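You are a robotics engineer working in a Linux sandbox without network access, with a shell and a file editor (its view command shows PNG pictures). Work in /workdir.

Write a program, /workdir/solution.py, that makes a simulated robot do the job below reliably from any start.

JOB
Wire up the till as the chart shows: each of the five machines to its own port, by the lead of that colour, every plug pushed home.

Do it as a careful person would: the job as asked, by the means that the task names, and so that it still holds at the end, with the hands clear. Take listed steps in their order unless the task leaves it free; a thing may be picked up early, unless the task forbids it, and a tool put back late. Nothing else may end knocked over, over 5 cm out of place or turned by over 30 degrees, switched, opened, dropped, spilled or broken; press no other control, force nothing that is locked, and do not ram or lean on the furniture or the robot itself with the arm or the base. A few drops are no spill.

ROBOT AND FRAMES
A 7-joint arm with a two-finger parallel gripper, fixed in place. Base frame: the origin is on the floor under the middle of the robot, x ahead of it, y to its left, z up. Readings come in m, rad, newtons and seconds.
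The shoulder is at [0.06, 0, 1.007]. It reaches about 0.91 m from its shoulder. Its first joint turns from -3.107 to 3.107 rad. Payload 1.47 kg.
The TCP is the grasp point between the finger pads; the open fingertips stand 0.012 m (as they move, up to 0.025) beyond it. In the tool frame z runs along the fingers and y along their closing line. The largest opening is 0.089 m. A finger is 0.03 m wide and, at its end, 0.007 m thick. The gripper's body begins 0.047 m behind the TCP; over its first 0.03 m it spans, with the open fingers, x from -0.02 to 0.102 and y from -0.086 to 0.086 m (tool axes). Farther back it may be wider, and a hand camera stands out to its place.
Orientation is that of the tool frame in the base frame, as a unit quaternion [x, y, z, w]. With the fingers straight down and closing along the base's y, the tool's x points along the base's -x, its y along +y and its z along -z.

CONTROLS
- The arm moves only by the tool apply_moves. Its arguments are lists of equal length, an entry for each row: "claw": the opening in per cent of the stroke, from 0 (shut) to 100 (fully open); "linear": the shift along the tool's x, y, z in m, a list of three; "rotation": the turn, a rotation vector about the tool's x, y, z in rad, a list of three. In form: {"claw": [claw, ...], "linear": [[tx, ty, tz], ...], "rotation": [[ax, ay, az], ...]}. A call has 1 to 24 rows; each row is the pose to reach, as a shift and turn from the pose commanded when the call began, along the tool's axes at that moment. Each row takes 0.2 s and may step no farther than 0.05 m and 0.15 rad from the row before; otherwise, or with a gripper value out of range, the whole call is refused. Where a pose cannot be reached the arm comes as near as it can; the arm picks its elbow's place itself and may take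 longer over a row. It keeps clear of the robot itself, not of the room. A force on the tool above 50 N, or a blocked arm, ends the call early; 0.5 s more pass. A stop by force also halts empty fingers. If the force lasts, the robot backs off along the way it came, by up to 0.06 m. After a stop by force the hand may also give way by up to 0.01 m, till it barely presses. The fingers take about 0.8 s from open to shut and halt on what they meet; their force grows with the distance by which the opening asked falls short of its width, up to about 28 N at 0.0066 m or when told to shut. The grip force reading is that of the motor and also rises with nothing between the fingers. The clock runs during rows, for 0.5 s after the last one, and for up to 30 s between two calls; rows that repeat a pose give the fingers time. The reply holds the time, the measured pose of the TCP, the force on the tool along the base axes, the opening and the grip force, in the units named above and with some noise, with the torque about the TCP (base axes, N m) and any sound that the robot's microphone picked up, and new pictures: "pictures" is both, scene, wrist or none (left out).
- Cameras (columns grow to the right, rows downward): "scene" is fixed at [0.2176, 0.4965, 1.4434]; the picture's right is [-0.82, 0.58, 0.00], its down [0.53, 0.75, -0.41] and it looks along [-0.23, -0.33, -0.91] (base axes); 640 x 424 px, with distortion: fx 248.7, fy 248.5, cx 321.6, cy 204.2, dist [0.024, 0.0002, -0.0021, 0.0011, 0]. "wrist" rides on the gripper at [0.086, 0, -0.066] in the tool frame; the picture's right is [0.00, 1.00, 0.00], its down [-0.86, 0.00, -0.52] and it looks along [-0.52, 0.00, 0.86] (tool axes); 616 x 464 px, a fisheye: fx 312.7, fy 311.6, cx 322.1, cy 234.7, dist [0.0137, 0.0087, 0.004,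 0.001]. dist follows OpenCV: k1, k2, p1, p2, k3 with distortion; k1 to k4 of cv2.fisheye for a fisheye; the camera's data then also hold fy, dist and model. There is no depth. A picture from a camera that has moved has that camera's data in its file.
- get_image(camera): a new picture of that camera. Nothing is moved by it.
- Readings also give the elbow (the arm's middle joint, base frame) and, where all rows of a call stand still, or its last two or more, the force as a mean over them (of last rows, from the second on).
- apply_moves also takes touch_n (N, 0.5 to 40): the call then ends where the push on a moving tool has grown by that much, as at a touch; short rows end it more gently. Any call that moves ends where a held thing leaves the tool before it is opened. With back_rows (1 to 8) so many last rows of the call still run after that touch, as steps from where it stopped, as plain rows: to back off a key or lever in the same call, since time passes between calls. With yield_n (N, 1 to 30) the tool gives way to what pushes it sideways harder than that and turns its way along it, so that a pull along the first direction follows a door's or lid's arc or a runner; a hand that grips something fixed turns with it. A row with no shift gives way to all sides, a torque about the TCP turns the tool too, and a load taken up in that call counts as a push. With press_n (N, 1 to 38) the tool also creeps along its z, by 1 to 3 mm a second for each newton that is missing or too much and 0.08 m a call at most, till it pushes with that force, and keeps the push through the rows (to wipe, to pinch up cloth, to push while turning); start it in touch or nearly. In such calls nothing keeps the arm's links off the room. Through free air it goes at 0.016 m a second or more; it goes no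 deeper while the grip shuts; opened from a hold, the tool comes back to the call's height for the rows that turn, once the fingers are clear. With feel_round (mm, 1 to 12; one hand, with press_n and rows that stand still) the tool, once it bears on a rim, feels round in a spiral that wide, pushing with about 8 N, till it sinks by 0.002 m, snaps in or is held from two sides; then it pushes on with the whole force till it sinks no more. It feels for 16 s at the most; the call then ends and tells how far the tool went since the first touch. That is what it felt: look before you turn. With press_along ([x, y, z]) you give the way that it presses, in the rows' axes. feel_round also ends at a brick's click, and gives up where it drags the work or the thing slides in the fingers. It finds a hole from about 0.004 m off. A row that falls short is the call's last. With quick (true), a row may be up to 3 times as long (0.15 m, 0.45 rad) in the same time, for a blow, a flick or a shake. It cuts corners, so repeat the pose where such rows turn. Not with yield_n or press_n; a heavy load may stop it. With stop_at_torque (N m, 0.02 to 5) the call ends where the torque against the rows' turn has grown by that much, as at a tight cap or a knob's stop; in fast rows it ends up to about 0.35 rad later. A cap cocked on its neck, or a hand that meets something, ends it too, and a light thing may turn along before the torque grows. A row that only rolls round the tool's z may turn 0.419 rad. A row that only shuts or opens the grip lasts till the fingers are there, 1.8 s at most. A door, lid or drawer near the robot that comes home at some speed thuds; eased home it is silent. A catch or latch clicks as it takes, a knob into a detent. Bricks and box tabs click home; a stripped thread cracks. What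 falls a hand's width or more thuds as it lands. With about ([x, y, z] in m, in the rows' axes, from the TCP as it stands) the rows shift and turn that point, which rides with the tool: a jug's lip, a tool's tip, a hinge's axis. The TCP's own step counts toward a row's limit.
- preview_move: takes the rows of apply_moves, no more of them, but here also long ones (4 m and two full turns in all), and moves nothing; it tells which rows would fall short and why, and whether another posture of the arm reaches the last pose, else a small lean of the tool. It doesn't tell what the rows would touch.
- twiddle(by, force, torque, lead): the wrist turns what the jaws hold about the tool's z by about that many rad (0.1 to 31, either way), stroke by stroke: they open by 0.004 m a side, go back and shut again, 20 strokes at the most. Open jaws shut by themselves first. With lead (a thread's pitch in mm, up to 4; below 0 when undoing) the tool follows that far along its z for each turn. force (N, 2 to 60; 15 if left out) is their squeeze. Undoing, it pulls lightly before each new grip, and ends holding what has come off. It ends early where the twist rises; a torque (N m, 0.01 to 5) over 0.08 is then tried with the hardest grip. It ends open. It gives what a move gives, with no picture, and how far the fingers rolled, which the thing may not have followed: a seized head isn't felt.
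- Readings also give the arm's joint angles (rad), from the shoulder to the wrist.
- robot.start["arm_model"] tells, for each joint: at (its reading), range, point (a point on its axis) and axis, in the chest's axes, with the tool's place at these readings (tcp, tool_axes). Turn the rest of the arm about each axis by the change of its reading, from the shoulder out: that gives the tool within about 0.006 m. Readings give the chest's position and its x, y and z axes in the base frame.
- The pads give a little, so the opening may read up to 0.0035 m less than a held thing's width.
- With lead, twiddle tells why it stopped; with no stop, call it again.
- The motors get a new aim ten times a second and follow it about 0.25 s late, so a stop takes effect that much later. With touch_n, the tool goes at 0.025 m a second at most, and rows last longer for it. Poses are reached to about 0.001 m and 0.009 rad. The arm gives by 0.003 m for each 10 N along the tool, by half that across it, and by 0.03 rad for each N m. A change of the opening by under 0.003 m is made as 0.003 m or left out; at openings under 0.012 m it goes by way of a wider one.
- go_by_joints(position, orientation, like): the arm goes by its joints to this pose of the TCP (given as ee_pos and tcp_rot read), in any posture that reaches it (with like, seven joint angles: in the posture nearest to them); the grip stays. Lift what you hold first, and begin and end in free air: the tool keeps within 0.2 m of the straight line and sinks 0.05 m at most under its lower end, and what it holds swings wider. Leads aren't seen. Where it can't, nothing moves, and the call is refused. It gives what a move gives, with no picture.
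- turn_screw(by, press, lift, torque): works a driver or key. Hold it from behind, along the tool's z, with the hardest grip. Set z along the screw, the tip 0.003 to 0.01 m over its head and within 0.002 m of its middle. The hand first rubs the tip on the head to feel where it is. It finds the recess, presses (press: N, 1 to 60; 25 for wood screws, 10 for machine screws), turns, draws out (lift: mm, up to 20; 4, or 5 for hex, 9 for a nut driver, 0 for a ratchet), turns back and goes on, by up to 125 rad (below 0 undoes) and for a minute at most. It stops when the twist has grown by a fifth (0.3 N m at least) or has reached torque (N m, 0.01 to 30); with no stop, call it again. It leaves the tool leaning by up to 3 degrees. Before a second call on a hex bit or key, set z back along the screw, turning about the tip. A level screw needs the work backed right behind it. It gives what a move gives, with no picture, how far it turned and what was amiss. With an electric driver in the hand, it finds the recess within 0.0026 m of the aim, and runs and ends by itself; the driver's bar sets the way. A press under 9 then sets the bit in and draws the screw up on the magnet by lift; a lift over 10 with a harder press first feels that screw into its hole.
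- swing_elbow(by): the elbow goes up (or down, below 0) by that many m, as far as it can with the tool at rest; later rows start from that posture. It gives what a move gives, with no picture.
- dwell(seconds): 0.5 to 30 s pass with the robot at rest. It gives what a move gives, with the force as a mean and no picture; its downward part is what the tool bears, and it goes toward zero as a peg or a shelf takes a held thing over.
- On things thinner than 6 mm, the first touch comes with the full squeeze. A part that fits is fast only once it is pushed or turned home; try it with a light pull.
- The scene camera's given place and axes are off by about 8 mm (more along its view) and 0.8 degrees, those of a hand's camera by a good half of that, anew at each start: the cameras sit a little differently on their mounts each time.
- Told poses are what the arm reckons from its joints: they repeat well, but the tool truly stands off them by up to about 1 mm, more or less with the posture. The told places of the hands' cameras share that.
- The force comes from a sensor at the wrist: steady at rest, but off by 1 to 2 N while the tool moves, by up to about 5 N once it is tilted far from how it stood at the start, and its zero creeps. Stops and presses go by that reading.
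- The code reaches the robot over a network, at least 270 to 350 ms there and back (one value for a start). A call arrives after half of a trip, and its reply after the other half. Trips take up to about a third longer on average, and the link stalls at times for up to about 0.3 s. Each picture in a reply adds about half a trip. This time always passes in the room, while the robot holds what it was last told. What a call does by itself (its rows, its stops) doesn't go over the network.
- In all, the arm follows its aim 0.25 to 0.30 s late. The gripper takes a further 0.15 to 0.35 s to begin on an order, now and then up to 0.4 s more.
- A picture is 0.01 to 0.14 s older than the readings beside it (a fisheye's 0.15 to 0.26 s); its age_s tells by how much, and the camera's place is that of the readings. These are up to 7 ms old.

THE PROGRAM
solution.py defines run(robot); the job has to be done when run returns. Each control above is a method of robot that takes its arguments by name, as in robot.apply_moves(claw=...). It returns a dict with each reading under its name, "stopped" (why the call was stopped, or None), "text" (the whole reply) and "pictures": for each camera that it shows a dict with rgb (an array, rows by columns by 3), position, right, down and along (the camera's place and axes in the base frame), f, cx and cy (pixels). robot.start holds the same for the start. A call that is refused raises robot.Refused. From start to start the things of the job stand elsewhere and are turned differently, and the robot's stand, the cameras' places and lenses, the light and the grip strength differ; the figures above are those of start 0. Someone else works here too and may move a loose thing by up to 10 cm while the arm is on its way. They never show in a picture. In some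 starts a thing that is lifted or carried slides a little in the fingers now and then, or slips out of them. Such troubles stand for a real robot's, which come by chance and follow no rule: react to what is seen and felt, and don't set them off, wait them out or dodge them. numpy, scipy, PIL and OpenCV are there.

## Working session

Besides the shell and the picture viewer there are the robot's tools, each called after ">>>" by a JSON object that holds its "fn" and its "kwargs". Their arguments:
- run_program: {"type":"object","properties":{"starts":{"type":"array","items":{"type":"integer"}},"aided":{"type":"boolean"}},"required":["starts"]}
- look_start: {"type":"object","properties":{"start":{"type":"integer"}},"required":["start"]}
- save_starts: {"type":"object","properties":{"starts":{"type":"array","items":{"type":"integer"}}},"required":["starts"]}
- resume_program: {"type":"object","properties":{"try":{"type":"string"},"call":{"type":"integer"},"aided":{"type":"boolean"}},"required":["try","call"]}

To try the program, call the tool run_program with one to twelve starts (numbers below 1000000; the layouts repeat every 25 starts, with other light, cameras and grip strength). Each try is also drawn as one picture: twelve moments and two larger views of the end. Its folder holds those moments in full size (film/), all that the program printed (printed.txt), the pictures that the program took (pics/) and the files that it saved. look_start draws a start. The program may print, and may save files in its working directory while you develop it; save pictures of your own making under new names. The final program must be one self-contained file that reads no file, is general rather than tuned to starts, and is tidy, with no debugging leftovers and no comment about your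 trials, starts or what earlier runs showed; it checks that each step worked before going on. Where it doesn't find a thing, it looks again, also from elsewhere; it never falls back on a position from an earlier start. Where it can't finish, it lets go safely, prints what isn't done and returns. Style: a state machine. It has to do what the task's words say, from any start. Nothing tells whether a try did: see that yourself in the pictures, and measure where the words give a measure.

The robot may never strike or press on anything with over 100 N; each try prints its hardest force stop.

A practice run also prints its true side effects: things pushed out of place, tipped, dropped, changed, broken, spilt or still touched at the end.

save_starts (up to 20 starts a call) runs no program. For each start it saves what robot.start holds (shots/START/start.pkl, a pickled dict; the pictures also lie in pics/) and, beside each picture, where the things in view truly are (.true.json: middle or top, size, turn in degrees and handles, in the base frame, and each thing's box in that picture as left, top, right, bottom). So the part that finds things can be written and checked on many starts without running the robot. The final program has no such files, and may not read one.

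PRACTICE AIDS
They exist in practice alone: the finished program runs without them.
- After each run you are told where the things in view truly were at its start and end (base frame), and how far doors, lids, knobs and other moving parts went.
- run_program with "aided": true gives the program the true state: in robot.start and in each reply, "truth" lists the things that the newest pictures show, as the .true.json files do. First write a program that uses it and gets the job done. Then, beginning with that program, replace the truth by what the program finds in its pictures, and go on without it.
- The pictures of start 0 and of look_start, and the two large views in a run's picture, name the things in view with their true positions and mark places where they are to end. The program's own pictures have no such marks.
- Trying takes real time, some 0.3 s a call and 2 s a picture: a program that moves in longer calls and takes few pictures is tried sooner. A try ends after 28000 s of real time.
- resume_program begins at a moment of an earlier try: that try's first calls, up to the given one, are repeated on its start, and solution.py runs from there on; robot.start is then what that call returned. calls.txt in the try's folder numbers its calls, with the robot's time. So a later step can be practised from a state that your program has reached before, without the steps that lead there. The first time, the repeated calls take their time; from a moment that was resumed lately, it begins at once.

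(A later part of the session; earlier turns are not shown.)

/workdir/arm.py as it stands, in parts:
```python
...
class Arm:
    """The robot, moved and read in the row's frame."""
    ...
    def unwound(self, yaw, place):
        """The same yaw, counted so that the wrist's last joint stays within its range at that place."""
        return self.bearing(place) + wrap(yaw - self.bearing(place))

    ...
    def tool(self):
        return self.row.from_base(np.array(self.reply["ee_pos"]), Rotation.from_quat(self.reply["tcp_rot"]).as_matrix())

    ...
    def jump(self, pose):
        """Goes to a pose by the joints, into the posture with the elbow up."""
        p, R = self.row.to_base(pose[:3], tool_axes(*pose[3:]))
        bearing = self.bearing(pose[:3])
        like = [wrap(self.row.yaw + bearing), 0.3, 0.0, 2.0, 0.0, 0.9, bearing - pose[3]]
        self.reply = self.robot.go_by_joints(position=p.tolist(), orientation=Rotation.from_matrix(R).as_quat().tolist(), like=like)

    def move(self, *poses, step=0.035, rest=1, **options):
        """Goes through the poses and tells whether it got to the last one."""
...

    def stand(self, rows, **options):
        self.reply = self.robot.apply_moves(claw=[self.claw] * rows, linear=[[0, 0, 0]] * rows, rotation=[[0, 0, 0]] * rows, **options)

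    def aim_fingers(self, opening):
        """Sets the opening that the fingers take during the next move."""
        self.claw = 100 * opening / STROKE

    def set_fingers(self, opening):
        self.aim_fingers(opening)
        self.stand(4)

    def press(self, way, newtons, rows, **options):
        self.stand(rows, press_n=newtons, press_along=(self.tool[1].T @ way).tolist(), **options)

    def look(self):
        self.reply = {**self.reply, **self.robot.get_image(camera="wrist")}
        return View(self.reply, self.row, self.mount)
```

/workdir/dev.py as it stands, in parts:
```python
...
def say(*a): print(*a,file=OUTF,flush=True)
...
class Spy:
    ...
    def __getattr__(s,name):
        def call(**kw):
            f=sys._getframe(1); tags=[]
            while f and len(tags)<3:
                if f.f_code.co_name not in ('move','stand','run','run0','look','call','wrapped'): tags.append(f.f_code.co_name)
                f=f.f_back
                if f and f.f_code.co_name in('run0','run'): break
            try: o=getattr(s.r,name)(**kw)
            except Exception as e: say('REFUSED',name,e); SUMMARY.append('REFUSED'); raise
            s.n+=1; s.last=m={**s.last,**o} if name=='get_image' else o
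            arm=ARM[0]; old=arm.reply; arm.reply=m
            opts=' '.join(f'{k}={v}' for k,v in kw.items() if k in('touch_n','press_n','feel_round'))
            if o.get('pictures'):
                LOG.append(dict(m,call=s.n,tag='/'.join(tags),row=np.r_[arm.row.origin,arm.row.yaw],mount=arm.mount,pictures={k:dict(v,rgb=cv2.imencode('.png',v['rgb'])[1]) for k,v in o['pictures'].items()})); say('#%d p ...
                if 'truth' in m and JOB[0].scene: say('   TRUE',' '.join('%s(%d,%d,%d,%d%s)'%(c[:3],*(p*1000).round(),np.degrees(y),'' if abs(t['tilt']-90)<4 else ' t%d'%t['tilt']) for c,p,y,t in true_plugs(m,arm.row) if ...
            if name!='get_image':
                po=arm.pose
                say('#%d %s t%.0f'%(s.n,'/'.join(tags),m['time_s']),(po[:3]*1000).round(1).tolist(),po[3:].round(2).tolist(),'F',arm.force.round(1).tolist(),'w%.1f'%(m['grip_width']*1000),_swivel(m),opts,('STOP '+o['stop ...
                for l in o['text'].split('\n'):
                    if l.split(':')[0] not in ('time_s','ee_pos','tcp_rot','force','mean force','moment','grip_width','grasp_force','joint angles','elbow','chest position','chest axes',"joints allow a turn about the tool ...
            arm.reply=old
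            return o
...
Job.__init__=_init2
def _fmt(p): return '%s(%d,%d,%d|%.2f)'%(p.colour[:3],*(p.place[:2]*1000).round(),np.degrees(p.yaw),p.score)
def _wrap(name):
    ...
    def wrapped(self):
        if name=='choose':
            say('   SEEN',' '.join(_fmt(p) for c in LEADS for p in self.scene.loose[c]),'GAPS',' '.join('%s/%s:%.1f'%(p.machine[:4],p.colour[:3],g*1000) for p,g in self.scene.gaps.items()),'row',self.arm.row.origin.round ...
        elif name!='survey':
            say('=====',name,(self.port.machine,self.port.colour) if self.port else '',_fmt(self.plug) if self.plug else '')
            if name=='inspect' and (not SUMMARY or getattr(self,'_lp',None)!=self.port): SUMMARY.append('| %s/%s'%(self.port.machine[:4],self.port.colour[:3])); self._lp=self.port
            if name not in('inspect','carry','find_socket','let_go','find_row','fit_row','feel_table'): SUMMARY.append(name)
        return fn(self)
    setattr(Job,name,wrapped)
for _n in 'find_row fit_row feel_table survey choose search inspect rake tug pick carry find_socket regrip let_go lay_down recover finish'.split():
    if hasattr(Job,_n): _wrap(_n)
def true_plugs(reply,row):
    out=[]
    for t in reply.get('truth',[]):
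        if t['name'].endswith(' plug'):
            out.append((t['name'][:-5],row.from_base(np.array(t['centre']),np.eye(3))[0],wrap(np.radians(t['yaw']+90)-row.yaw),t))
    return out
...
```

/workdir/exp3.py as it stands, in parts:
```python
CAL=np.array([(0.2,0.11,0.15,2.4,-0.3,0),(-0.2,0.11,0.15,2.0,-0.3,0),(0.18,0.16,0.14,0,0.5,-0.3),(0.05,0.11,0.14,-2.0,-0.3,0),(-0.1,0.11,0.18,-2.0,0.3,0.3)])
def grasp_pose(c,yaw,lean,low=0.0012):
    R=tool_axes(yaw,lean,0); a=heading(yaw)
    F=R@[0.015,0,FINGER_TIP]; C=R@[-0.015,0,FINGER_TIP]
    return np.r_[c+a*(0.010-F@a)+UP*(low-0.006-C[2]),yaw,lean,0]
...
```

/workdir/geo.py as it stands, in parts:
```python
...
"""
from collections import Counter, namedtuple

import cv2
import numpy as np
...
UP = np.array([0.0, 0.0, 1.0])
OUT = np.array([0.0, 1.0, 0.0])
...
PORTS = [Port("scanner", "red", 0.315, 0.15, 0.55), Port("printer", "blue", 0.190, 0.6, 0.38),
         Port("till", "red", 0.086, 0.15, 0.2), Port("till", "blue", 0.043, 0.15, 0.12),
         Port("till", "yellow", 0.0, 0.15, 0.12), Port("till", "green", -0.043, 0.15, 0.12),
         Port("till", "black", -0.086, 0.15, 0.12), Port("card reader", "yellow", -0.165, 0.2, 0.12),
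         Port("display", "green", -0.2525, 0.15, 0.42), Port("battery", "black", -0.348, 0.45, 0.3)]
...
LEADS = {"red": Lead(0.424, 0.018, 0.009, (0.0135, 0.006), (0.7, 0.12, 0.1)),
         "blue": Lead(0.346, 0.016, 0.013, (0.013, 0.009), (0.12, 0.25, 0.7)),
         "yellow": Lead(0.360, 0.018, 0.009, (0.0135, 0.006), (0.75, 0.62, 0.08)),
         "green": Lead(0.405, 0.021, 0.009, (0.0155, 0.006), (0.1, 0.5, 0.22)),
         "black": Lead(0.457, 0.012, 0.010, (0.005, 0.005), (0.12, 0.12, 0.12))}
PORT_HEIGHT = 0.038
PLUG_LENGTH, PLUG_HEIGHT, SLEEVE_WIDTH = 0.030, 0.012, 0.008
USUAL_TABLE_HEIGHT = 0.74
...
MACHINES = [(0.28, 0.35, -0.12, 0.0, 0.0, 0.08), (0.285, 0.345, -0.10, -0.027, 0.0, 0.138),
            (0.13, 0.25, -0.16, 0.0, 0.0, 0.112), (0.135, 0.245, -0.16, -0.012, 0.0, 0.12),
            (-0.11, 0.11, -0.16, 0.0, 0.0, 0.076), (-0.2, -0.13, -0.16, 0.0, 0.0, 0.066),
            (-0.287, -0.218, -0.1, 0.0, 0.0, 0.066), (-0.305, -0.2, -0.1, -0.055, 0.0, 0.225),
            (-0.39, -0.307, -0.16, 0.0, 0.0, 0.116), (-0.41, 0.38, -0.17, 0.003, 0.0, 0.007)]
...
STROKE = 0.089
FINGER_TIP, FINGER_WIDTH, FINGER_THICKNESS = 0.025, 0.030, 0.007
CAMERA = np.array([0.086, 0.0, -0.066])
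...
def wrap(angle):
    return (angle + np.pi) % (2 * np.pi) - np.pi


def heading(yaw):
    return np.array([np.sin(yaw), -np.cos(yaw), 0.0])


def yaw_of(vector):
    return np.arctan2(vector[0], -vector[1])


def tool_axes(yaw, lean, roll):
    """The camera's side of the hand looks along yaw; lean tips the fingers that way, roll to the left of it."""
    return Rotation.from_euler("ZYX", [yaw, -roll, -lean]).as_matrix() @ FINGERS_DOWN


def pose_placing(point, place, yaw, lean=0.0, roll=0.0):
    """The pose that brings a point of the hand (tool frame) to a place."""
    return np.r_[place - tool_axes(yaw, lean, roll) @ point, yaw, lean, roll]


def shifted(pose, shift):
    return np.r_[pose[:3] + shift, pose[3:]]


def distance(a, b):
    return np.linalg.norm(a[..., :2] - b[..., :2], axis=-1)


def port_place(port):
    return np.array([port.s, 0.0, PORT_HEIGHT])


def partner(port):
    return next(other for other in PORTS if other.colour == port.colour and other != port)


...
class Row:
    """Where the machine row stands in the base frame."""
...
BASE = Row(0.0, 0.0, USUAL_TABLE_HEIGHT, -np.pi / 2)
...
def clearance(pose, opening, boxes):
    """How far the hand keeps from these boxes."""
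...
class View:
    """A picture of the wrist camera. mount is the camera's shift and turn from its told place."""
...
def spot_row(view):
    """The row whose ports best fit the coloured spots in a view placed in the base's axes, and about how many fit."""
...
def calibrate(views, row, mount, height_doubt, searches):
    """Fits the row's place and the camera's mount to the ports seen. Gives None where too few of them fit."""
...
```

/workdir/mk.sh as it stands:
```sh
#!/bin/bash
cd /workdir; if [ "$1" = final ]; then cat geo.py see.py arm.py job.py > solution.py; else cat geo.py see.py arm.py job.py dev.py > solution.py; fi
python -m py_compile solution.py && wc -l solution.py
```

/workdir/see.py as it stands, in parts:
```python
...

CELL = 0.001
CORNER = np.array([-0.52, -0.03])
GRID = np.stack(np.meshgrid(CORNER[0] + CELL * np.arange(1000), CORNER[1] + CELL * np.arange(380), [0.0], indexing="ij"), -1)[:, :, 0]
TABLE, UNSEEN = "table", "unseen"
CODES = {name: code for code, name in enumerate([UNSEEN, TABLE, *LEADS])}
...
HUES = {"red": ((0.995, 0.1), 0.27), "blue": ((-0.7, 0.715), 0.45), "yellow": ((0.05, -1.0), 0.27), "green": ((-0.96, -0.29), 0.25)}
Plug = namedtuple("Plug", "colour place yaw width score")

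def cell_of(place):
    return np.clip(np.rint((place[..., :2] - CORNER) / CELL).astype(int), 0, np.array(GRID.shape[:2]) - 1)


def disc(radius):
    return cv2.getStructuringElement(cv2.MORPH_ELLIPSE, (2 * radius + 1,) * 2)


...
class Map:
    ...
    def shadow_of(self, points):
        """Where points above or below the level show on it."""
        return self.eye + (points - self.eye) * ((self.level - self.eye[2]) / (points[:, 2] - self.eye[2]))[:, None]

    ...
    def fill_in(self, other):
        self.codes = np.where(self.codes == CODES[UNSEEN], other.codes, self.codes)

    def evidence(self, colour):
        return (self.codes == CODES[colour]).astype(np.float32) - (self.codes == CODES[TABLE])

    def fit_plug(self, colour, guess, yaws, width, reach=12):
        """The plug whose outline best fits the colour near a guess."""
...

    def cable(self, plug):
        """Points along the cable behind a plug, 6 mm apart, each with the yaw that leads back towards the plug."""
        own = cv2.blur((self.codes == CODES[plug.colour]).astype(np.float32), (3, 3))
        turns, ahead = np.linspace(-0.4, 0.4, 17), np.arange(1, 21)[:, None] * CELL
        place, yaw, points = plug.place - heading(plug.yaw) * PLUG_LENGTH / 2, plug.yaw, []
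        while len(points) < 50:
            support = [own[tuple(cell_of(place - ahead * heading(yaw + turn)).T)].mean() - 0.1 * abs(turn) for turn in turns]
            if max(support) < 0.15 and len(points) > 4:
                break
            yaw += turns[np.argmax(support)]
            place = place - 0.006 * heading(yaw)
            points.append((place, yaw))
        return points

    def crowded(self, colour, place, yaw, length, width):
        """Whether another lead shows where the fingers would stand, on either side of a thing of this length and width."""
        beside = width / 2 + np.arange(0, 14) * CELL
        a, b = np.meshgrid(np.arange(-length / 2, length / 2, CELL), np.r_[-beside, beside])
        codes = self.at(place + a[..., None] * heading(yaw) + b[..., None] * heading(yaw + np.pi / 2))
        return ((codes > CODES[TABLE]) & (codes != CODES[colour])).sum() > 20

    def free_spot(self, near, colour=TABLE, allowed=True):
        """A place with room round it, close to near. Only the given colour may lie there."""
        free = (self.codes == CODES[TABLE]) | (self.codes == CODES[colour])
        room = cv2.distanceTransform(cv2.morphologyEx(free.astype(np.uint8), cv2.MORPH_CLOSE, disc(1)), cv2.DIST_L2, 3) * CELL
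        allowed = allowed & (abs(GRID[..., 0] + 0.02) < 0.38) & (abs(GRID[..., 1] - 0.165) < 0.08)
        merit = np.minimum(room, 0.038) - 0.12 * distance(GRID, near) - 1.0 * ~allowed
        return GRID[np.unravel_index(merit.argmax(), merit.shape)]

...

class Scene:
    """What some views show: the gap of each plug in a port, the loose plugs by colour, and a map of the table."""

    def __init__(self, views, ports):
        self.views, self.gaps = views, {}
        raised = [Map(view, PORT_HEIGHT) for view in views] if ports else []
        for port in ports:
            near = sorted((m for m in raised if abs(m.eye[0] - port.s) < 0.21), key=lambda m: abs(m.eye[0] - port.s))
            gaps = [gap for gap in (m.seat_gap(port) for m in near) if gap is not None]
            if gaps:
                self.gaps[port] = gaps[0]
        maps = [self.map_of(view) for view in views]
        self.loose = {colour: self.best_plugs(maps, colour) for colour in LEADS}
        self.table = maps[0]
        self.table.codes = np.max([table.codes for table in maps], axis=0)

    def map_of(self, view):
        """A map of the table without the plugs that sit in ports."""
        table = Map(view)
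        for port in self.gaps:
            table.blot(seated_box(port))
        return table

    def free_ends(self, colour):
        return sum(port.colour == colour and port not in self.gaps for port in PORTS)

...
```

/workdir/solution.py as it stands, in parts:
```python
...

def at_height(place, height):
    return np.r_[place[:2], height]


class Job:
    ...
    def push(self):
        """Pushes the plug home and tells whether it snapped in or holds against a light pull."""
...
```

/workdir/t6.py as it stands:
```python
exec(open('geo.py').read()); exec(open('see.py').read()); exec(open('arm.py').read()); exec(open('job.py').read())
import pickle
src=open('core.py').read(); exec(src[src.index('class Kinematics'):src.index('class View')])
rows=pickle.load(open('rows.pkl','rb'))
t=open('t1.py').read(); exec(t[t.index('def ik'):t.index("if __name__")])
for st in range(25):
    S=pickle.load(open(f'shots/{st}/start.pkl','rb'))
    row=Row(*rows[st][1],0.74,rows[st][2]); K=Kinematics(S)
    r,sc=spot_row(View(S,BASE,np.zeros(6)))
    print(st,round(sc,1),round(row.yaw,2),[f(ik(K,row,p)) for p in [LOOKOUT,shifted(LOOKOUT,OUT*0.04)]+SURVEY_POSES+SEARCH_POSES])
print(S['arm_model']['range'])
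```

View /workdir/v/a.png

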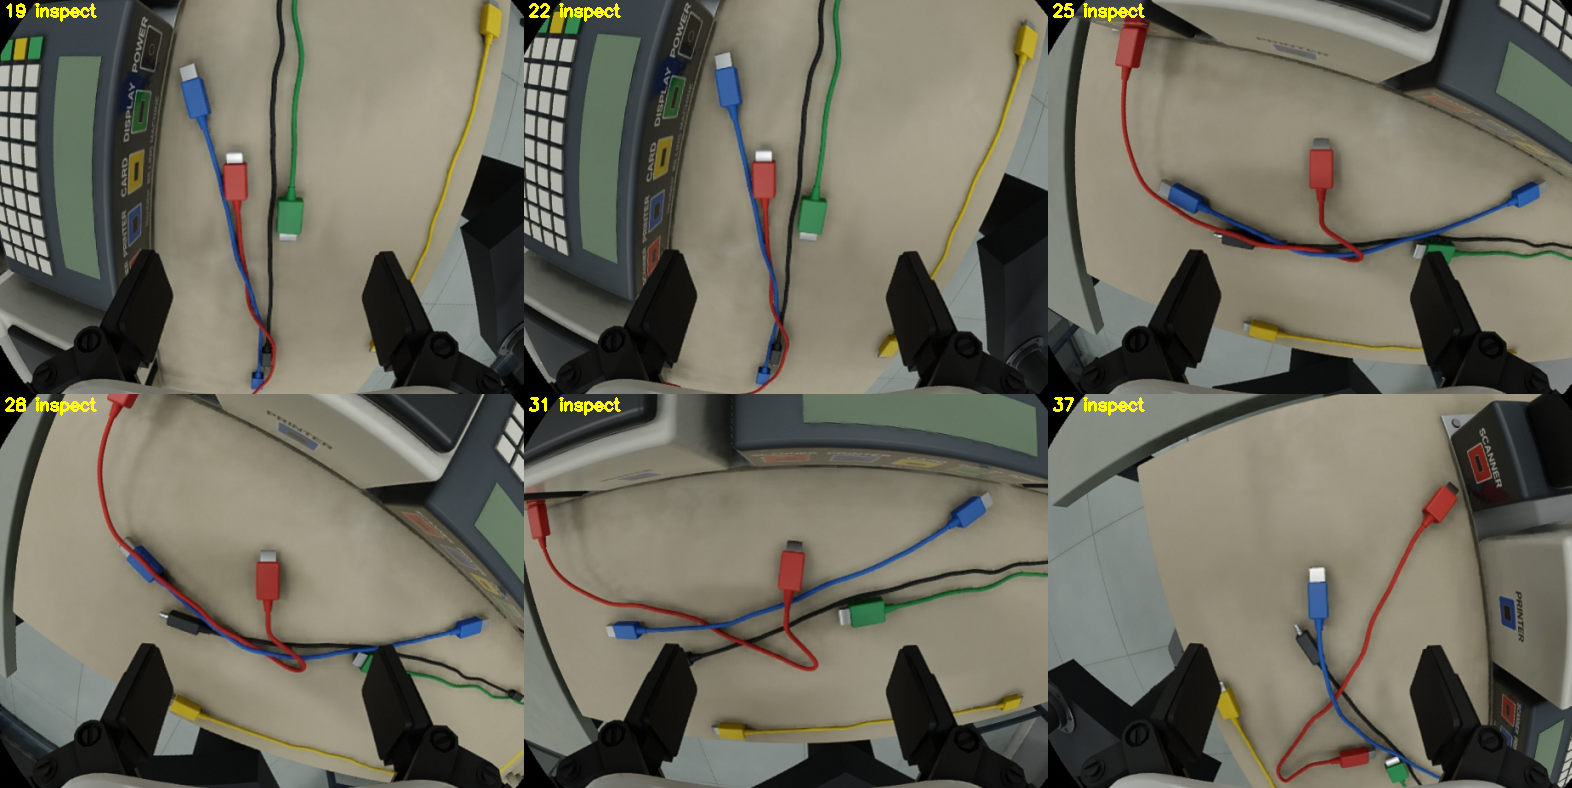

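```bash
cd /workdir && cp see.py old/see_v2.py && cp job.py old/job_v2.py && python - <<'E'
s=open('see.py').read()
s=s.replace('Plug = namedtuple("Plug", "colour place yaw width score")','Plug = namedtuple("Plug", "colour place yaw pitch score")')
a=s.index("    def evidence(self, colour):"); b=s.index("    def cable(self, plug):")
s=s[:a]+'''    def match(self, plug, reach):
        """How well a plug's outline fits the cells of its colour, for each shift by up to reach cells."""
        half, size, width = 40, 81, LEADS[plug.colour].width
        i, j = cell_of(plug.place)
        patch = np.pad(self.codes, half + reach)[i:i + size + 2 * reach, j:j + size + 2 * reach]
        axes = tool_axes(plug.yaw, plug.pitch, 0.0)

        def outline(back, front, across, high):
            corners = np.array([(a, b, c) for a in (back, front) for b in (-across / 2, across / 2) for c in (-high / 2, high / 2)])
            cells = (self.shadow_of(plug.place + corners @ axes.T) - plug.place)[:, 1::-1] / CELL + half
            fine = cv2.fillConvexPoly(np.zeros((4 * size, 4 * size), np.float32), cv2.convexHull(np.rint(4 * cells + 1.5).astype(np.int32)), 1.0)
            return cv2.resize(fine, (size, size), interpolation=cv2.INTER_AREA)

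        body = outline(-PLUG_LENGTH / 2, PLUG_LENGTH / 2, width, PLUG_HEIGHT - 0.002)
        tail = outline(-0.038, -0.019, 0.002, 0.002)
        rim = cv2.dilate(body, disc(4)) * (1 - body) * (1 - outline(-0.03, 0.0, 0.009, 0.006))
        weight = 0.85 * (body - rim) / (body.sum() + rim.sum()) + 0.15 * tail / tail.sum()
        evidence = (patch == CODES[plug.colour]).astype(np.float32) - (patch == CODES[TABLE])
        return cv2.matchTemplate(evidence, weight, cv2.TM_CCORR)

    def plugs(self, colour):
        """The plugs of a colour, supposing them to lie flat on the table."""
        mask = cv2.morphologyEx((self.codes == CODES[colour]).astype(np.uint8), cv2.MORPH_CLOSE, disc(2))
        _, _, stats, centres = cv2.connectedComponentsWithStats(cv2.morphologyEx(mask, cv2.MORPH_OPEN, disc(4)))
        found = []
        for stat, centre in zip(stats[1:], centres[1:]):
            if 100 < stat[4] < 1500:
                rough = fit_plug([self], colour, CORNER + centre[::-1] * CELL, 12, np.arange(-np.pi, np.pi, np.pi / 12))
                found.append(fit_plug([self], colour, rough.place, 3, rough.yaw + np.arange(-0.21, 0.22, 0.03)))
        return [plug for plug in found if plug.score > 0.45]

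'''+s[b:]
s=s.replace('''class Scene:
''','''def fit_plug(maps, colour, guess, reach, yaws, pitches=(0.0,), lifts=(0.0,)):
    """The plug near a guess that best fits the maps. Its pitch raises its nose; its lift is that off the table."""
    fits = []
    for yaw, pitch, lift in product(yaws, pitches, lifts):
        height = lift + (PLUG_HEIGHT * np.cos(pitch) + PLUG_LENGTH * abs(np.sin(pitch))) / 2
        plug = Plug(colour, GRID[tuple(cell_of(guess))] + UP * height, yaw, pitch, None)
        scores = np.mean([table.match(plug, reach) for table in maps], axis=0)
        shift = np.array(np.unravel_index(scores.argmax(), scores.shape)) - reach
        fits.append(plug._replace(place=plug.place + np.r_[shift * CELL, 0], score=scores.max()))
    return max(fits, key=lambda plug: plug.score - 0.06 * abs(plug.pitch))


class Scene:
''')
s=s.replace('''near = sorted((m for m in raised if abs(m.eye[0] - port.s) < 0.21), key=lambda m: abs(m.eye[0] - port.s))''','''near = sorted((m for m in raised if abs(m.eye[0] - port.s) < 0.21), key=lambda m: np.linalg.norm(m.eye - port_place(port)))''')
s=s.replace("place, yaw, points = plug.place - heading(plug.yaw) * PLUG_LENGTH / 2, plug.yaw, []","place, yaw, points = plug.place - heading(plug.yaw) * PLUG_LENGTH / 2, plug.yaw, []")
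open('see.py','w').write(s)
g=open('geo.py').read()
g=g.replace("from collections import Counter, namedtuple\n","from collections import Counter, namedtuple\nfrom itertools import product\n")
open('geo.py','w').write(g)
a=open('arm.py').read()
a=a.replace('''    def stand(self, rows, **options):
        self.reply = self.robot.apply_moves(claw=[self.claw] * rows, linear=[[0, 0, 0]] * rows, rotation=[[0, 0, 0]] * rows, **options)
''','''    def stand(self, rows, shift=np.zeros(3), **options):
        linear = (self.tool[1].T @ shift).tolist()
        self.reply = self.robot.apply_moves(claw=[self.claw] * rows, linear=[linear] * rows, rotation=[[0, 0, 0]] * rows, **options)
''')
a=a.replace('''    def press(self, way, newtons, rows, **options):
        self.stand(rows, press_n=newtons, press_along=(self.tool[1].T @ way).tolist(), **options)
''','''    def push(self, newtons, shift=np.zeros(3)):
        """Pushes towards the machines and tells whether something snapped."""
        self.stand(8, shift, press_n=newtons, press_along=(self.tool[1].T @ -OUT).tolist())
        return "snap" in self.reply["text"]
''')
open('arm.py','w').write(a)
E
cat > job.py <<'E'


# ---------------------------------------------------------------- the job

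LOOKOUT = np.array([0.0, 0.22, 0.30, 2.6, -0.1, 0.0])
CALIBRATION_POSES = np.array([(0.2, 0.11, 0.15, 2.4, -0.3, 0.0), (-0.2, 0.11, 0.15, 2.0, -0.3, 0.0), (0.18, 0.16, 0.14, 0.0, 0.5, -0.3),
                              (0.05, 0.11, 0.14, -2.0, -0.3, 0.0), (-0.1, 0.11, 0.18, -2.0, 0.3, 0.3)])
SURVEY_POSES = [pose_placing(CAMERA, np.array([s, 0.07, 0.31]), 0.0, 0.18) for s in (0.19, -0.19)]
CLOSE_POSES = [pose_placing(CAMERA, np.array([s, 0.055, 0.22]), 0.0, 0.25) for s in (0.25, 0.0, -0.25)]
CARRY_HEIGHT = 0.064
LOW_GRIP, HIGH_GRIP = 0.0012, 0.0042    # the fingertips over the table; the high grip clears a cable that lies there
# Where the plug is offered to its socket, in turn. It is held a little high, for its nose dips as it bears.
OFFERS = 0.001 * np.array([(0, 0, 2.5), (0, 0, 4.5), (0, 0, 0.5), (2, 0, 2.5), (-2, 0, 2.5), (0, 0, -2), (0, 0, 7)])
LIGHT_PUSH, FIRM_PUSHES = 10, (18, 24, 29)
SNUG_GAP, HOME_GAP = 0.0012, 0.003
TRIES_IN_A_ROW, MOST_TRIES = 5, 15


def held_point(lean):
    """Where a plug's middle is to lie in the leaning hand: the fingers hold it low and leave its front free."""
    R = tool_axes(0.0, lean, 0.0)
    toe, heel = R @ [FINGER_WIDTH / 2, 0, FINGER_TIP], R @ [-FINGER_WIDTH / 2, 0, FINGER_TIP]
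    return R.T @ [0.0, toe[1] + 0.010, heel[2] + PLUG_HEIGHT / 2 - LOW_GRIP]


def at_height(place, height):
    return np.r_[place[:2], height]


class Job:
    """The state machine: each state is a method that gives the next state."""

    def __init__(self, robot):
        self.robot, self.arm = robot, Arm(robot)
        self.tries = Counter()
        self.port_views = []      # the views to which the row is fitted
        self.scene = None         # the latest survey
        self.filled = set()       # the ports that a plug was put into
        self.port = None          # the port in hand
        self.plug = None          # the loose plug that is meant for it
        self.table = None         # the map round that plug
        self.held = None          # where that plug's middle lies in the hand
        self.last_step = None     # what was last done about the port in hand

    def attempt(self, what, most):
        self.tries[what] += 1
        return self.tries[what] <= most

    @property
    def lead(self):
        return LEADS[self.port.colour]

    @property
    def anchor(self):
        """Where the lead leaves the port of its other end."""
        return port_place(partner(self.port)) + OUT * 0.05

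    def holds_plug(self):
        return self.arm.claw == 0 and -0.002 < self.arm.reply["grip_width"] - self.lead.width < 0.0012

    def pose_holding(self, place, yaw):
        return pose_placing(self.held, place, yaw, self.port.lean)

    def pose_in_air(self, place, yaw):
        return self.pose_holding(at_height(place, CARRY_HEIGHT), yaw)

    def pose_in_port(self, gap):
        return self.pose_holding(port_place(self.port) + OUT * (PLUG_LENGTH / 2 + gap), 0.0)

    def plug_is_crowded(self):
        return self.table.crowded(self.plug.colour, self.plug.place, self.plug.yaw, 0.044, self.lead.width)

    def pick_pose(self, grip=LOW_GRIP):
        plug, lean = self.plug, self.port.lean
        pose = pose_placing(held_point(lean), plug.place, self.arm.unwound(plug.yaw, plug.place), lean + plug.pitch)
        lowest = pose[2] - FINGER_TIP * np.cos(pose[4]) - FINGER_WIDTH / 2 * abs(np.sin(pose[4]))
        return shifted(pose, UP * max(grip - lowest, 0.0))

    # Getting the bearings.

    def find_row(self):
        """Looks for the coloured ports from high up: where the first picture shows them, then all round."""
        arm = self.arm
        first = spot_row(View(self.robot.start, BASE, arm.mount))
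        around = [Row(0.6 * np.cos(yaw), 0.6 * np.sin(yaw), USUAL_TABLE_HEIGHT, yaw) for yaw in (0.8, 0.0, -0.8, -1.6, 1.6)]
        for arm.row in [row for row in [first[0], *around] if row]:
            try:
                arm.jump(shifted(LOOKOUT, OUT * 0.02 * self.tries["fit"]))
            except self.robot.Refused:
                continue
            view = arm.look()
            view.place(BASE, arm.mount)
            arm.row, score = max(spot_row(view), first, key=lambda found: found[1])
            if score > 4.5:
                return self.fit_row
        return self.finish

    def fit_row(self):
        """Fits the row's place and the camera's mount to close views of the ports."""
        arm = self.arm
        for pose in CALIBRATION_POSES:
            arm.move(shifted(pose, OUT * 0.02 * self.tries["fit"]))
            self.port_views.append(arm.look())
        fit = calibrate(self.port_views, arm.row, arm.mount, 0.01, (0.02, 0.006, 0.003))
        if not fit:
            arm.move(shifted(arm.pose, UP * 0.12))
            return self.find_row if self.attempt("fit", 2) else self.finish
        arm.row, arm.mount = fit
        self.look_over_table()
        return self.feel_table

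    def feel_table(self):
        """Touches a bare spot of the table to learn its height."""
        arm = self.arm
        spot = self.scene.table.free_spot(np.array([0.1 * self.tries["feel"], 0.15]))
        pose = pose_placing(np.array([0, 0, FINGER_TIP]), spot, 0.0)
        arm.aim_fingers(0.0)
        arm.move(shifted(pose, UP * 0.1), shifted(pose, UP * 0.02))
        touched = not arm.move(shifted(pose, -UP * 0.005), step=0.002, touch_n=2)
        rise = arm.pose[2] - pose[2] + 0.0004
        arm.move(shifted(pose, UP * 0.1))
        if touched and abs(rise) < 0.0025:
            row = Row(*(arm.row.origin + UP * rise), arm.row.yaw)
            arm.row, arm.mount = calibrate(self.port_views, row, arm.mount, 1e-5, (0.003,)) or (row, arm.mount)
        elif self.attempt("feel", 2):
            self.look_over_table()
            return self.feel_table
        return self.survey

    # Deciding what to do next.

    def look_over_table(self):
        arm = self.arm
        near, far = sorted(SURVEY_POSES, key=lambda pose: abs(pose[0] - arm.pose[0]))
        arm.aim_fingers(STROKE)
        arm.move(near)
        first = arm.look()
        arm.jump(far)
        self.scene = Scene([first, arm.look()], self.filled)

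    def survey(self):
        self.look_over_table()
        return self.choose

    def look_closer(self):
        arm, views = self.arm, list(self.scene.views)
        for pose in sorted(CLOSE_POSES, key=lambda pose: abs(pose[0] - arm.pose[0])):
            arm.move(pose)
            views.append(arm.look())
        self.scene = Scene(views, self.filled)
        return self.choose

    def open_ports(self, most_gap=HOME_GAP):
        return [port for port in PORTS if not self.scene or self.scene.gaps.get(port, np.inf) > most_gap]

    def choose(self):
        """Finishes a lead that is begun, else takes the one nearest to the machines; the machine's end comes first."""
        scene, looked_closer = self.scene, len(self.scene.views) > len(SURVEY_POSES)

        def rank(port):
            out = np.mean([plug.place[1] for plug in scene.loose[port.colour]] or 1.0)
            return self.tries[port] // TRIES_IN_A_ROW, port != self.port, scene.free_ends(port.colour), out, port.machine == "till"

        ports = [port for port in self.open_ports() if self.tries[port] < MOST_TRIES]
        port = min(ports, key=rank, default=None)
        if not looked_closer and (not port or port in self.filled or len(scene.loose[port.colour]) < scene.free_ends(port.colour)):
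            return self.look_closer
        if not port:
            return self.check
        self.tries[port] += 1
        if port != self.port:
            self.port, self.last_step = port, None
        if port in scene.gaps:
            return self.regrip
        self.filled.discard(port)
        if not scene.loose[port.colour]:
            self.tries[port] += TRIES_IN_A_ROW - 1
            return self.survey
        self.plug = max(scene.loose[port.colour], key=lambda plug: plug.place[0] * (port.s - partner(port).s))
        return self.inspect

    def check(self):
        """Pushes once more at any plug that has crept out a little."""
        for port in self.open_ports(SNUG_GAP):
            if port in self.scene.gaps and self.attempt((port, "check"), 1):
                self.port = port
                return self.regrip
        return self.finish

    def inspect(self):
        """Looks at the plug from close by, and decides whether the fingers have room round it."""
        arm, colour = self.arm, self.port.colour
        for _ in range(3):
            expected, above = self.plug, shifted(self.pick_pose(), UP * 0.1)
            above[1] = max(above[1], 0.10)
            arm.move(above)
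            self.table = self.scene.map_of(arm.look())
            plugs = [plug for plug in self.table.plugs(colour) if distance(plug.place, expected.place) < 0.12]
            if not plugs:
                return self.survey
            plug = self.plug = max(plugs, key=lambda plug: plug.score - 4 * distance(plug.place, expected.place))
            if distance(plug.place, expected.place) < 0.02 and abs(wrap(plug.yaw - expected.yaw)) < 0.4:
                break
        # A second view, from one side, shows whether the cable holds the plug tilted.
        aside = min((shifted(above, heading(plug.yaw + np.pi / 2) * side) for side in (0.11, -0.11)),
                    key=lambda pose: distance(pose, np.array([0.0, 0.2])) + 10 * max(0.10 - pose[1], 0.0))
        arm.move(aside)
        plug = self.plug = fit_plug([self.table, self.scene.map_of(arm.look())], colour, plug.place, 4,
                                    plug.yaw + np.arange(-0.12, 0.13, 0.03), np.arange(-0.48, 0.25, 0.06), (0.0, 0.003))
        self.table.fill_in(self.scene.table)
        if clearance(self.pick_pose(), self.lead.width + 0.010, self.scene.obstacles()) < 0.003:
            return self.rake
        # A high grip gets past cables, but not past plugs, and in a hand that leans far it is too weak.
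        beside_plug = any(0.01 < distance(plug.place, other.place) < 0.042 for plugs in self.scene.loose.values() for other in plugs)
        hemmed_in = self.plug_is_crowded() and (beside_plug or self.port.lean > 0.25)
        return self.tug if self.last_step == "fumble" or hemmed_in and self.last_step != "tug" else self.pick

    # Making room round a plug.

    def rake_pose(self):
        """A pose with the shut fingers between the cable and the machines, or None."""
        obstacles = self.scene.obstacles()
        for place, yaw in self.table.cable(self.plug)[3:14]:
            side, edge = np.copysign(1.0, np.sin(yaw)), np.array([place[0], max(place[1] - 0.010, 0.017), 0.0015])
            for roll in np.arange(0.0, 0.8, 0.05) if place[1] - edge[1] > 0.003 and abs(np.sin(yaw)) > 0.6 else []:
                pose = pose_placing(np.array([0, -side * FINGER_THICKNESS, FINGER_TIP]), edge, side * np.pi / 2, 0.0, -side * roll)
                way = [shifted(pose, -tool_axes(*pose[3:])[:, 2] * back) for back in (0.0, 0.03)]
                if min(clearance(step, 0.0, obstacles) for step in way) > 0.002:
                    return pose
        return None

    def rake(self):
        """Sweeps the cable, and the plug with it, away from the machines."""
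        arm, pose = self.arm, self.rake_pose()
        if pose is None or self.last_step == "rake":
            return self.tug
        self.last_step, back = "rake", -tool_axes(*pose[3:])[:, 2]
        arm.aim_fingers(0.0)
        arm.move(shifted(pose, back * 0.1 + OUT * 0.02), shifted(pose, back * 0.03))
        arm.move(pose, step=0.004, touch_n=3)
        arm.move(shifted(arm.pose, OUT * (max(0.08 - self.plug.place[1], 0.02) + 0.006)), step=0.005, touch_n=4)
        arm.move(shifted(arm.pose, UP * 0.12))
        return self.survey

    def pinch(self):
        """A pose with the fingers astride a free stretch of the cable, and the length of lead beyond it; or None."""
        obstacles = self.scene.obstacles()
        for n, (place, yaw) in enumerate(self.table.cable(self.plug)[3:], 4):
            beyond = self.lead.length - PLUG_LENGTH / 2 - n * CABLE_STEP
            if beyond > 0.15 and not self.table.crowded(self.port.colour, place, yaw, FINGER_WIDTH + 0.004, 0.002):
                pose = pose_placing(np.array([0, 0, FINGER_TIP]), at_height(place, 0.0006), self.arm.unwound(yaw, place))
                if clearance(pose, 0.014, obstacles) > 0.003:
                    return pose, beyond
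        return None

    def tug(self):
        """Takes the cable by a free stretch and moves the plug to where it has room."""
        arm, plug, pinch = self.arm, self.plug, self.pinch()
        self.last_step = "tug"
        if not pinch:
            return self.survey
        pose, beyond = pinch
        draw = -heading(pose[3]) * 0.04

        def leaves_slack(shift):
            spans = [distance(pose[:3] + draw + move, self.anchor) for move in (shift, 0.0)]
            return partner(self.port) not in self.scene.gaps or spans[0] <= max(spans[1], beyond - 0.10)

        spot = self.table.free_spot(plug.place + draw, plug.colour, leaves_slack(GRID - plug.place))
        draw = draw * leaves_slack(draw)
        arm.aim_fingers(0.014)
        arm.move(shifted(pose, UP * 0.1), shifted(pose, UP * 0.025))
        arm.move(pose, step=0.004, touch_n=3)
        arm.set_fingers(0.0)
        if arm.reply["grip_width"] > 0.001:
            end = shifted(pose, at_height(spot - plug.place, 0.0))
            way = [shifted(pose, draw + UP * 0.003), shifted(pose, draw + UP * 0.025), shifted(end, UP * 0.025)]
            arm.move(*[step for step in way if clearance(step, 0.014, self.scene.obstacles()) > 0.002] or [pose], touch_n=4)
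            arm.move(shifted(arm.pose, -UP * (arm.pose[2] - pose[2] - 0.004)), step=0.004, touch_n=3)
        arm.set_fingers(0.014)
        arm.move(shifted(arm.pose, UP * 0.1))
        return self.survey

    # Taking a plug to its port.

    def pick(self):
        arm, opening = self.arm, self.lead.width + 0.010
        pose = self.pick_pose(HIGH_GRIP if self.plug_is_crowded() else LOW_GRIP)
        arm.aim_fingers(opening)
        arm.move(shifted(pose, UP * 0.1), shifted(pose, UP * 0.025))
        arm.move(pose, step=0.004, touch_n=3)
        if arm.pose[2] < self.pick_pose()[2] + 0.005 and distance(arm.pose, pose) < 0.003:
            arm.set_fingers(0.0)
            if self.holds_plug():
                p, R = arm.tool
                self.held, self.last_step = R.T @ (self.plug.place - p) * [1, 0, 1], "pick"
                return self.carry
            arm.set_fingers(opening)
        self.last_step = "fumble"
        arm.move(shifted(pose, UP * 0.1))
        return self.survey

    def carry(self):
        arm, port, place = self.arm, self.port, self.plug.place
        start, yaw = arm.pose, arm.pose[3]
        clear = OUT * max(0.065 - place[1], 0.0)
        way = [shifted(start, clear + UP * 0.015), self.pose_in_air(place + clear, yaw)]
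        others = [plug.place for plug in self.scene.loose[port.colour] if distance(plug.place, place) > 0.12]
        if others and port.machine != "till":
            # Drawing the lead out first leaves its other end lying in front of the till.
            span = np.sqrt(self.lead.length ** 2 - (CARRY_HEIGHT - PLUG_HEIGHT / 2) ** 2 - (0.22 - max(others[0][1], 0.12)) ** 2)
            place = np.array([np.clip(0.02 + np.copysign(span, port.s), -0.44, 0.40), 0.22, 0.0])
            yaw = arm.unwound(yaw_of(place - others[0]), place)
            way.append(self.pose_in_air(place, yaw))
        before = shifted(self.pose_in_port(self.lead.nose + 0.008), OFFERS[0])
        way += [self.pose_in_air(np.array([(place[0] + port.s) / 2, max(0.1, place[1] / 2 + 0.02)]), 0.3 * yaw),
                shifted(before, UP * (CARRY_HEIGHT - PORT_HEIGHT))]
        if arm.move(*way, touch_n=6) and arm.move(before, step=0.004, touch_n=5) and self.holds_plug():
            return self.find_socket
        return self.lay_down

    def find_socket(self):
        """Offers the plug to the socket till it slides in under a light push."""
        arm = self.arm
        for offer in OFFERS:
            arm.move(shifted(self.pose_in_port(self.lead.nose + 0.005), offer), step=0.004, touch_n=12)
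            arm.move(shifted(self.pose_in_port(0.0), offer), step=0.002, touch_n=3)
            if not self.holds_plug():
                break
            mouth = arm.pose[1]
            if arm.push(LIGHT_PUSH):
                return self.let_go
            if mouth - arm.pose[1] > 0.0022:
                return self.push_home
            arm.move(shifted(arm.pose, OUT * 0.012), step=0.004, touch_n=12)
        return self.lay_down

    def push_home(self):
        """Levels the plug and pushes harder till it snaps in. If it doesn't, the next look shows how far it stands out."""
        level = -UP * 0.0017
        for newtons in FIRM_PUSHES:
            if self.arm.push(newtons, level) or not self.holds_plug():
                break
            level = np.zeros(3)
        return self.let_go

    def regrip(self):
        """Takes hold of a plug that stands out of its port and pushes again. One that stays far out is drawn."""
        arm, gap = self.arm, self.scene.gaps[self.port]
        self.held = held_point(self.port.lean)
        pose = self.pose_in_port(gap)
        arm.aim_fingers(self.lead.width + 0.008)
        arm.move(shifted(pose, UP * 0.08 + OUT * 0.05), shifted(pose, UP * 0.025))
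        if not arm.move(pose, step=0.004, touch_n=3):
            return self.let_go
        arm.set_fingers(0.0)
        if not self.holds_plug():
            self.filled.discard(self.port)
        elif gap <= HOME_GAP:
            arm.push(FIRM_PUSHES[0])
        elif self.attempt((self.port, "regrip"), 2):
            any(arm.push(newtons) for newtons in FIRM_PUSHES)
        else:
            del self.tries[self.port, "regrip"]
            arm.move(shifted(pose, OUT * 0.02), step=0.004, touch_n=20)
            return self.lay_down
        return self.let_go

    def let_go(self):
        arm = self.arm
        if self.holds_plug():
            self.filled.add(self.port)
        arm.set_fingers(self.lead.width + 0.008)
        arm.move(shifted(arm.pose, UP * 0.02 + OUT * 0.004), shifted(arm.pose, UP * 0.06 + OUT * 0.03))
        return self.survey

    def lay_down(self):
        """Lays a plug that is still in the hand on a free spot, with its lead drawn out behind it."""
        arm = self.arm
        if arm.reply["grip_width"] > 0.008:
            here, slack = arm.pose, self.lead.length - distance(GRID, self.anchor)
            spot = self.scene.table.free_spot(here, self.port.colour, (slack > 0.09) & (slack < 0.16))
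            pose = self.pose_holding(at_height(spot, PLUG_HEIGHT / 2), arm.unwound(yaw_of(spot - self.anchor), spot))
            arm.move(self.pose_in_air(here[:3] + OUT * 0.02, here[3]), self.pose_in_air(spot, pose[3]), touch_n=6)
            arm.move(shifted(arm.pose, UP * (pose[2] - arm.pose[2])), step=0.004, touch_n=3)
        arm.set_fingers(self.lead.width + 0.010)
        arm.move(shifted(arm.pose, UP * 0.08 + OUT * 0.01))
        return self.survey

    # Ending.

    def recover(self):
        """Goes on after a call that the robot refused."""
        if not self.scene or not self.attempt("refusal", 8):
            return self.finish
        return self.lay_down if self.port and self.holds_plug() else self.survey

    def finish(self):
        for port in self.open_ports():
            print(f"Not done: the {port.colour} lead is not home in the {port.machine}.")
        if not self.open_ports():
            print("All five machines are wired to the till.")


def run(robot):
    job = Job(robot)
    state = job.find_row
    while state:
        try:
            state = state()
        except robot.Refused:
            state = job.recover
E
python - <<'E'
s=open('/workdir/see.py').read()
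s=s.replace("CELL = 0.001\n","CELL, CABLE_STEP = 0.001, 0.006\n").replace("place = place - 0.006 * heading(yaw)","place = place - CABLE_STEP * heading(yaw)").replace("Points along the cable behind a plug, 6 mm apart, each","Points along the cable behind a plug, each")
open('/workdir/see.py','w').write(s)
d=open('/workdir/dev.py').read()
d=d.replace("def _fmt(p): return '%s(%d,%d,%d|%.2f)'%(p.colour[:3],*(p.place[:2]*1000).round(),np.degrees(p.yaw),p.score)",
"def _fmt(p): return '%s(%d,%d,%d|%.2f%s)'%(p.colour[:3],*(p.place[:2]*1000).round(),np.degrees(p.yaw),p.score,' h%.0f t%.0f'%(p.place[2]*1000,90+np.degrees(p.pitch)) if p.place[2]>0.0061 else '')")
d=d.replace("choose search inspect rake tug pick carry find_socket regrip","choose look_closer check inspect rake tug pick carry find_socket push_home regrip")
d=d.replace("if name not in('inspect','carry','find_socket',","if name=='find_socket' and 'truth' in self.arm.reply:\n                r=self.robot.get_image(camera='wrist'); T=[t for t in true_plugs(r,self.arm.row) if t[0]==self.port.colour and abs(t[1][0]-self.port.s)<0.02 and t[1][2]>0.025]; p,R=self.arm.tool\n                for t in T: say('   INHAND err',((t[1]-p-R@self.held)*1000).round(1).tolist(),'tilt',t[3]['tilt'],'yaw %.0f'%np.degrees(t[2]))\n            if name not in('inspect','carry','find_socket','push_home',")
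d=d.replace("{'push','find_socket'}","{'push','find_socket','push_home'}")
open('/workdir/dev.py','w').write(d)
E
./mk.sh && python - <<'E'
exec(open('/workdir/geo.py').read()); exec(open('/workdir/see.py').read()); exec(open('/workdir/arm.py').read()); exec(open('/workdir/job.py').read())
src=open('/workdir/old/job_v2.py').read(); exec(src[src.index('def grasp_pose'):src.index('def at_height')])
pl=np.array([.1,.2,.006])
for l in (0.12,0.55): print(grasp_pose(pl,0.7,l)-pose_placing(held_point(l),pl,0.7,l))
print([round(clearance(p,STROKE,MACHINES),3) for p in CLOSE_POSES],CLOSE_POSES[0])
E
sed -i 's/SEARCH_POSES/CLOSE_POSES/' t6.py; python t6.py | head -5;  python t7.py 13 24 8,9 23,24
```

```text
1032 solution.py
[ 0.0000000e+00  0.0000000e+00 -6.9388939e-18  0.0000000e+00
  0.0000000e+00  0.0000000e+00]
[ 0.00000000e+00  0.00000000e+00 -1.38777878e-17  0.00000000e+00
  0.00000000e+00  0.00000000e+00]
[np.float64(0.066), np.float64(0.104), np.float64(0.082)] [0.25       0.12199781 0.13477504 0.         0.25       0.        ]
0 7.5 0.78 ['2.2/1.3/-2.0', '2.3/1.3/-1.9', '1.8/1.0/0.9', '2.5/0.9/0.0', '1.7/0.8/1.1', '2.4/0.5/0.7', '2.6/0.5/-0.2']
1 7.8 0.78 ['2.2/1.2/-2.2', '2.3/1.3/-2.2', '1.9/1.0/0.7', '2.3/0.9/-0.2', '1.9/0.7/0.9', '2.4/0.5/0.4', '2.4/0.5/-0.4']
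2 7.8 0.78 ['2.0/1.2/-2.2', '2.1/1.2/-2.1', '1.6/1.0/0.7', '2.1/0.9/-0.1', '1.6/0.8/0.9', '2.2/0.6/0.4', '2.2/0.5/-0.3']
3 4.8 0.79 ['2.3/1.2/-2.6', '2.4/1.3/-2.6', '2.2/0.9/0.5', '2.2/0.9/-0.5', '2.2/0.6/0.7', '2.5/0.5/-0.0', '2.2/0.6/-0.7']
4 7.4 0.79 ['2.2/1.2/-2.2', '2.3/1.3/-2.2', '1.9/0.9/0.7', '2.3/0.9/-0.2', '1.9/0.7/0.9', '2.4/0.5/0.3', '2.3/0.5/-0.4']
8,9 0.98 {}
23,24 0.95 {'scanred': np.float64(0.4)}
```

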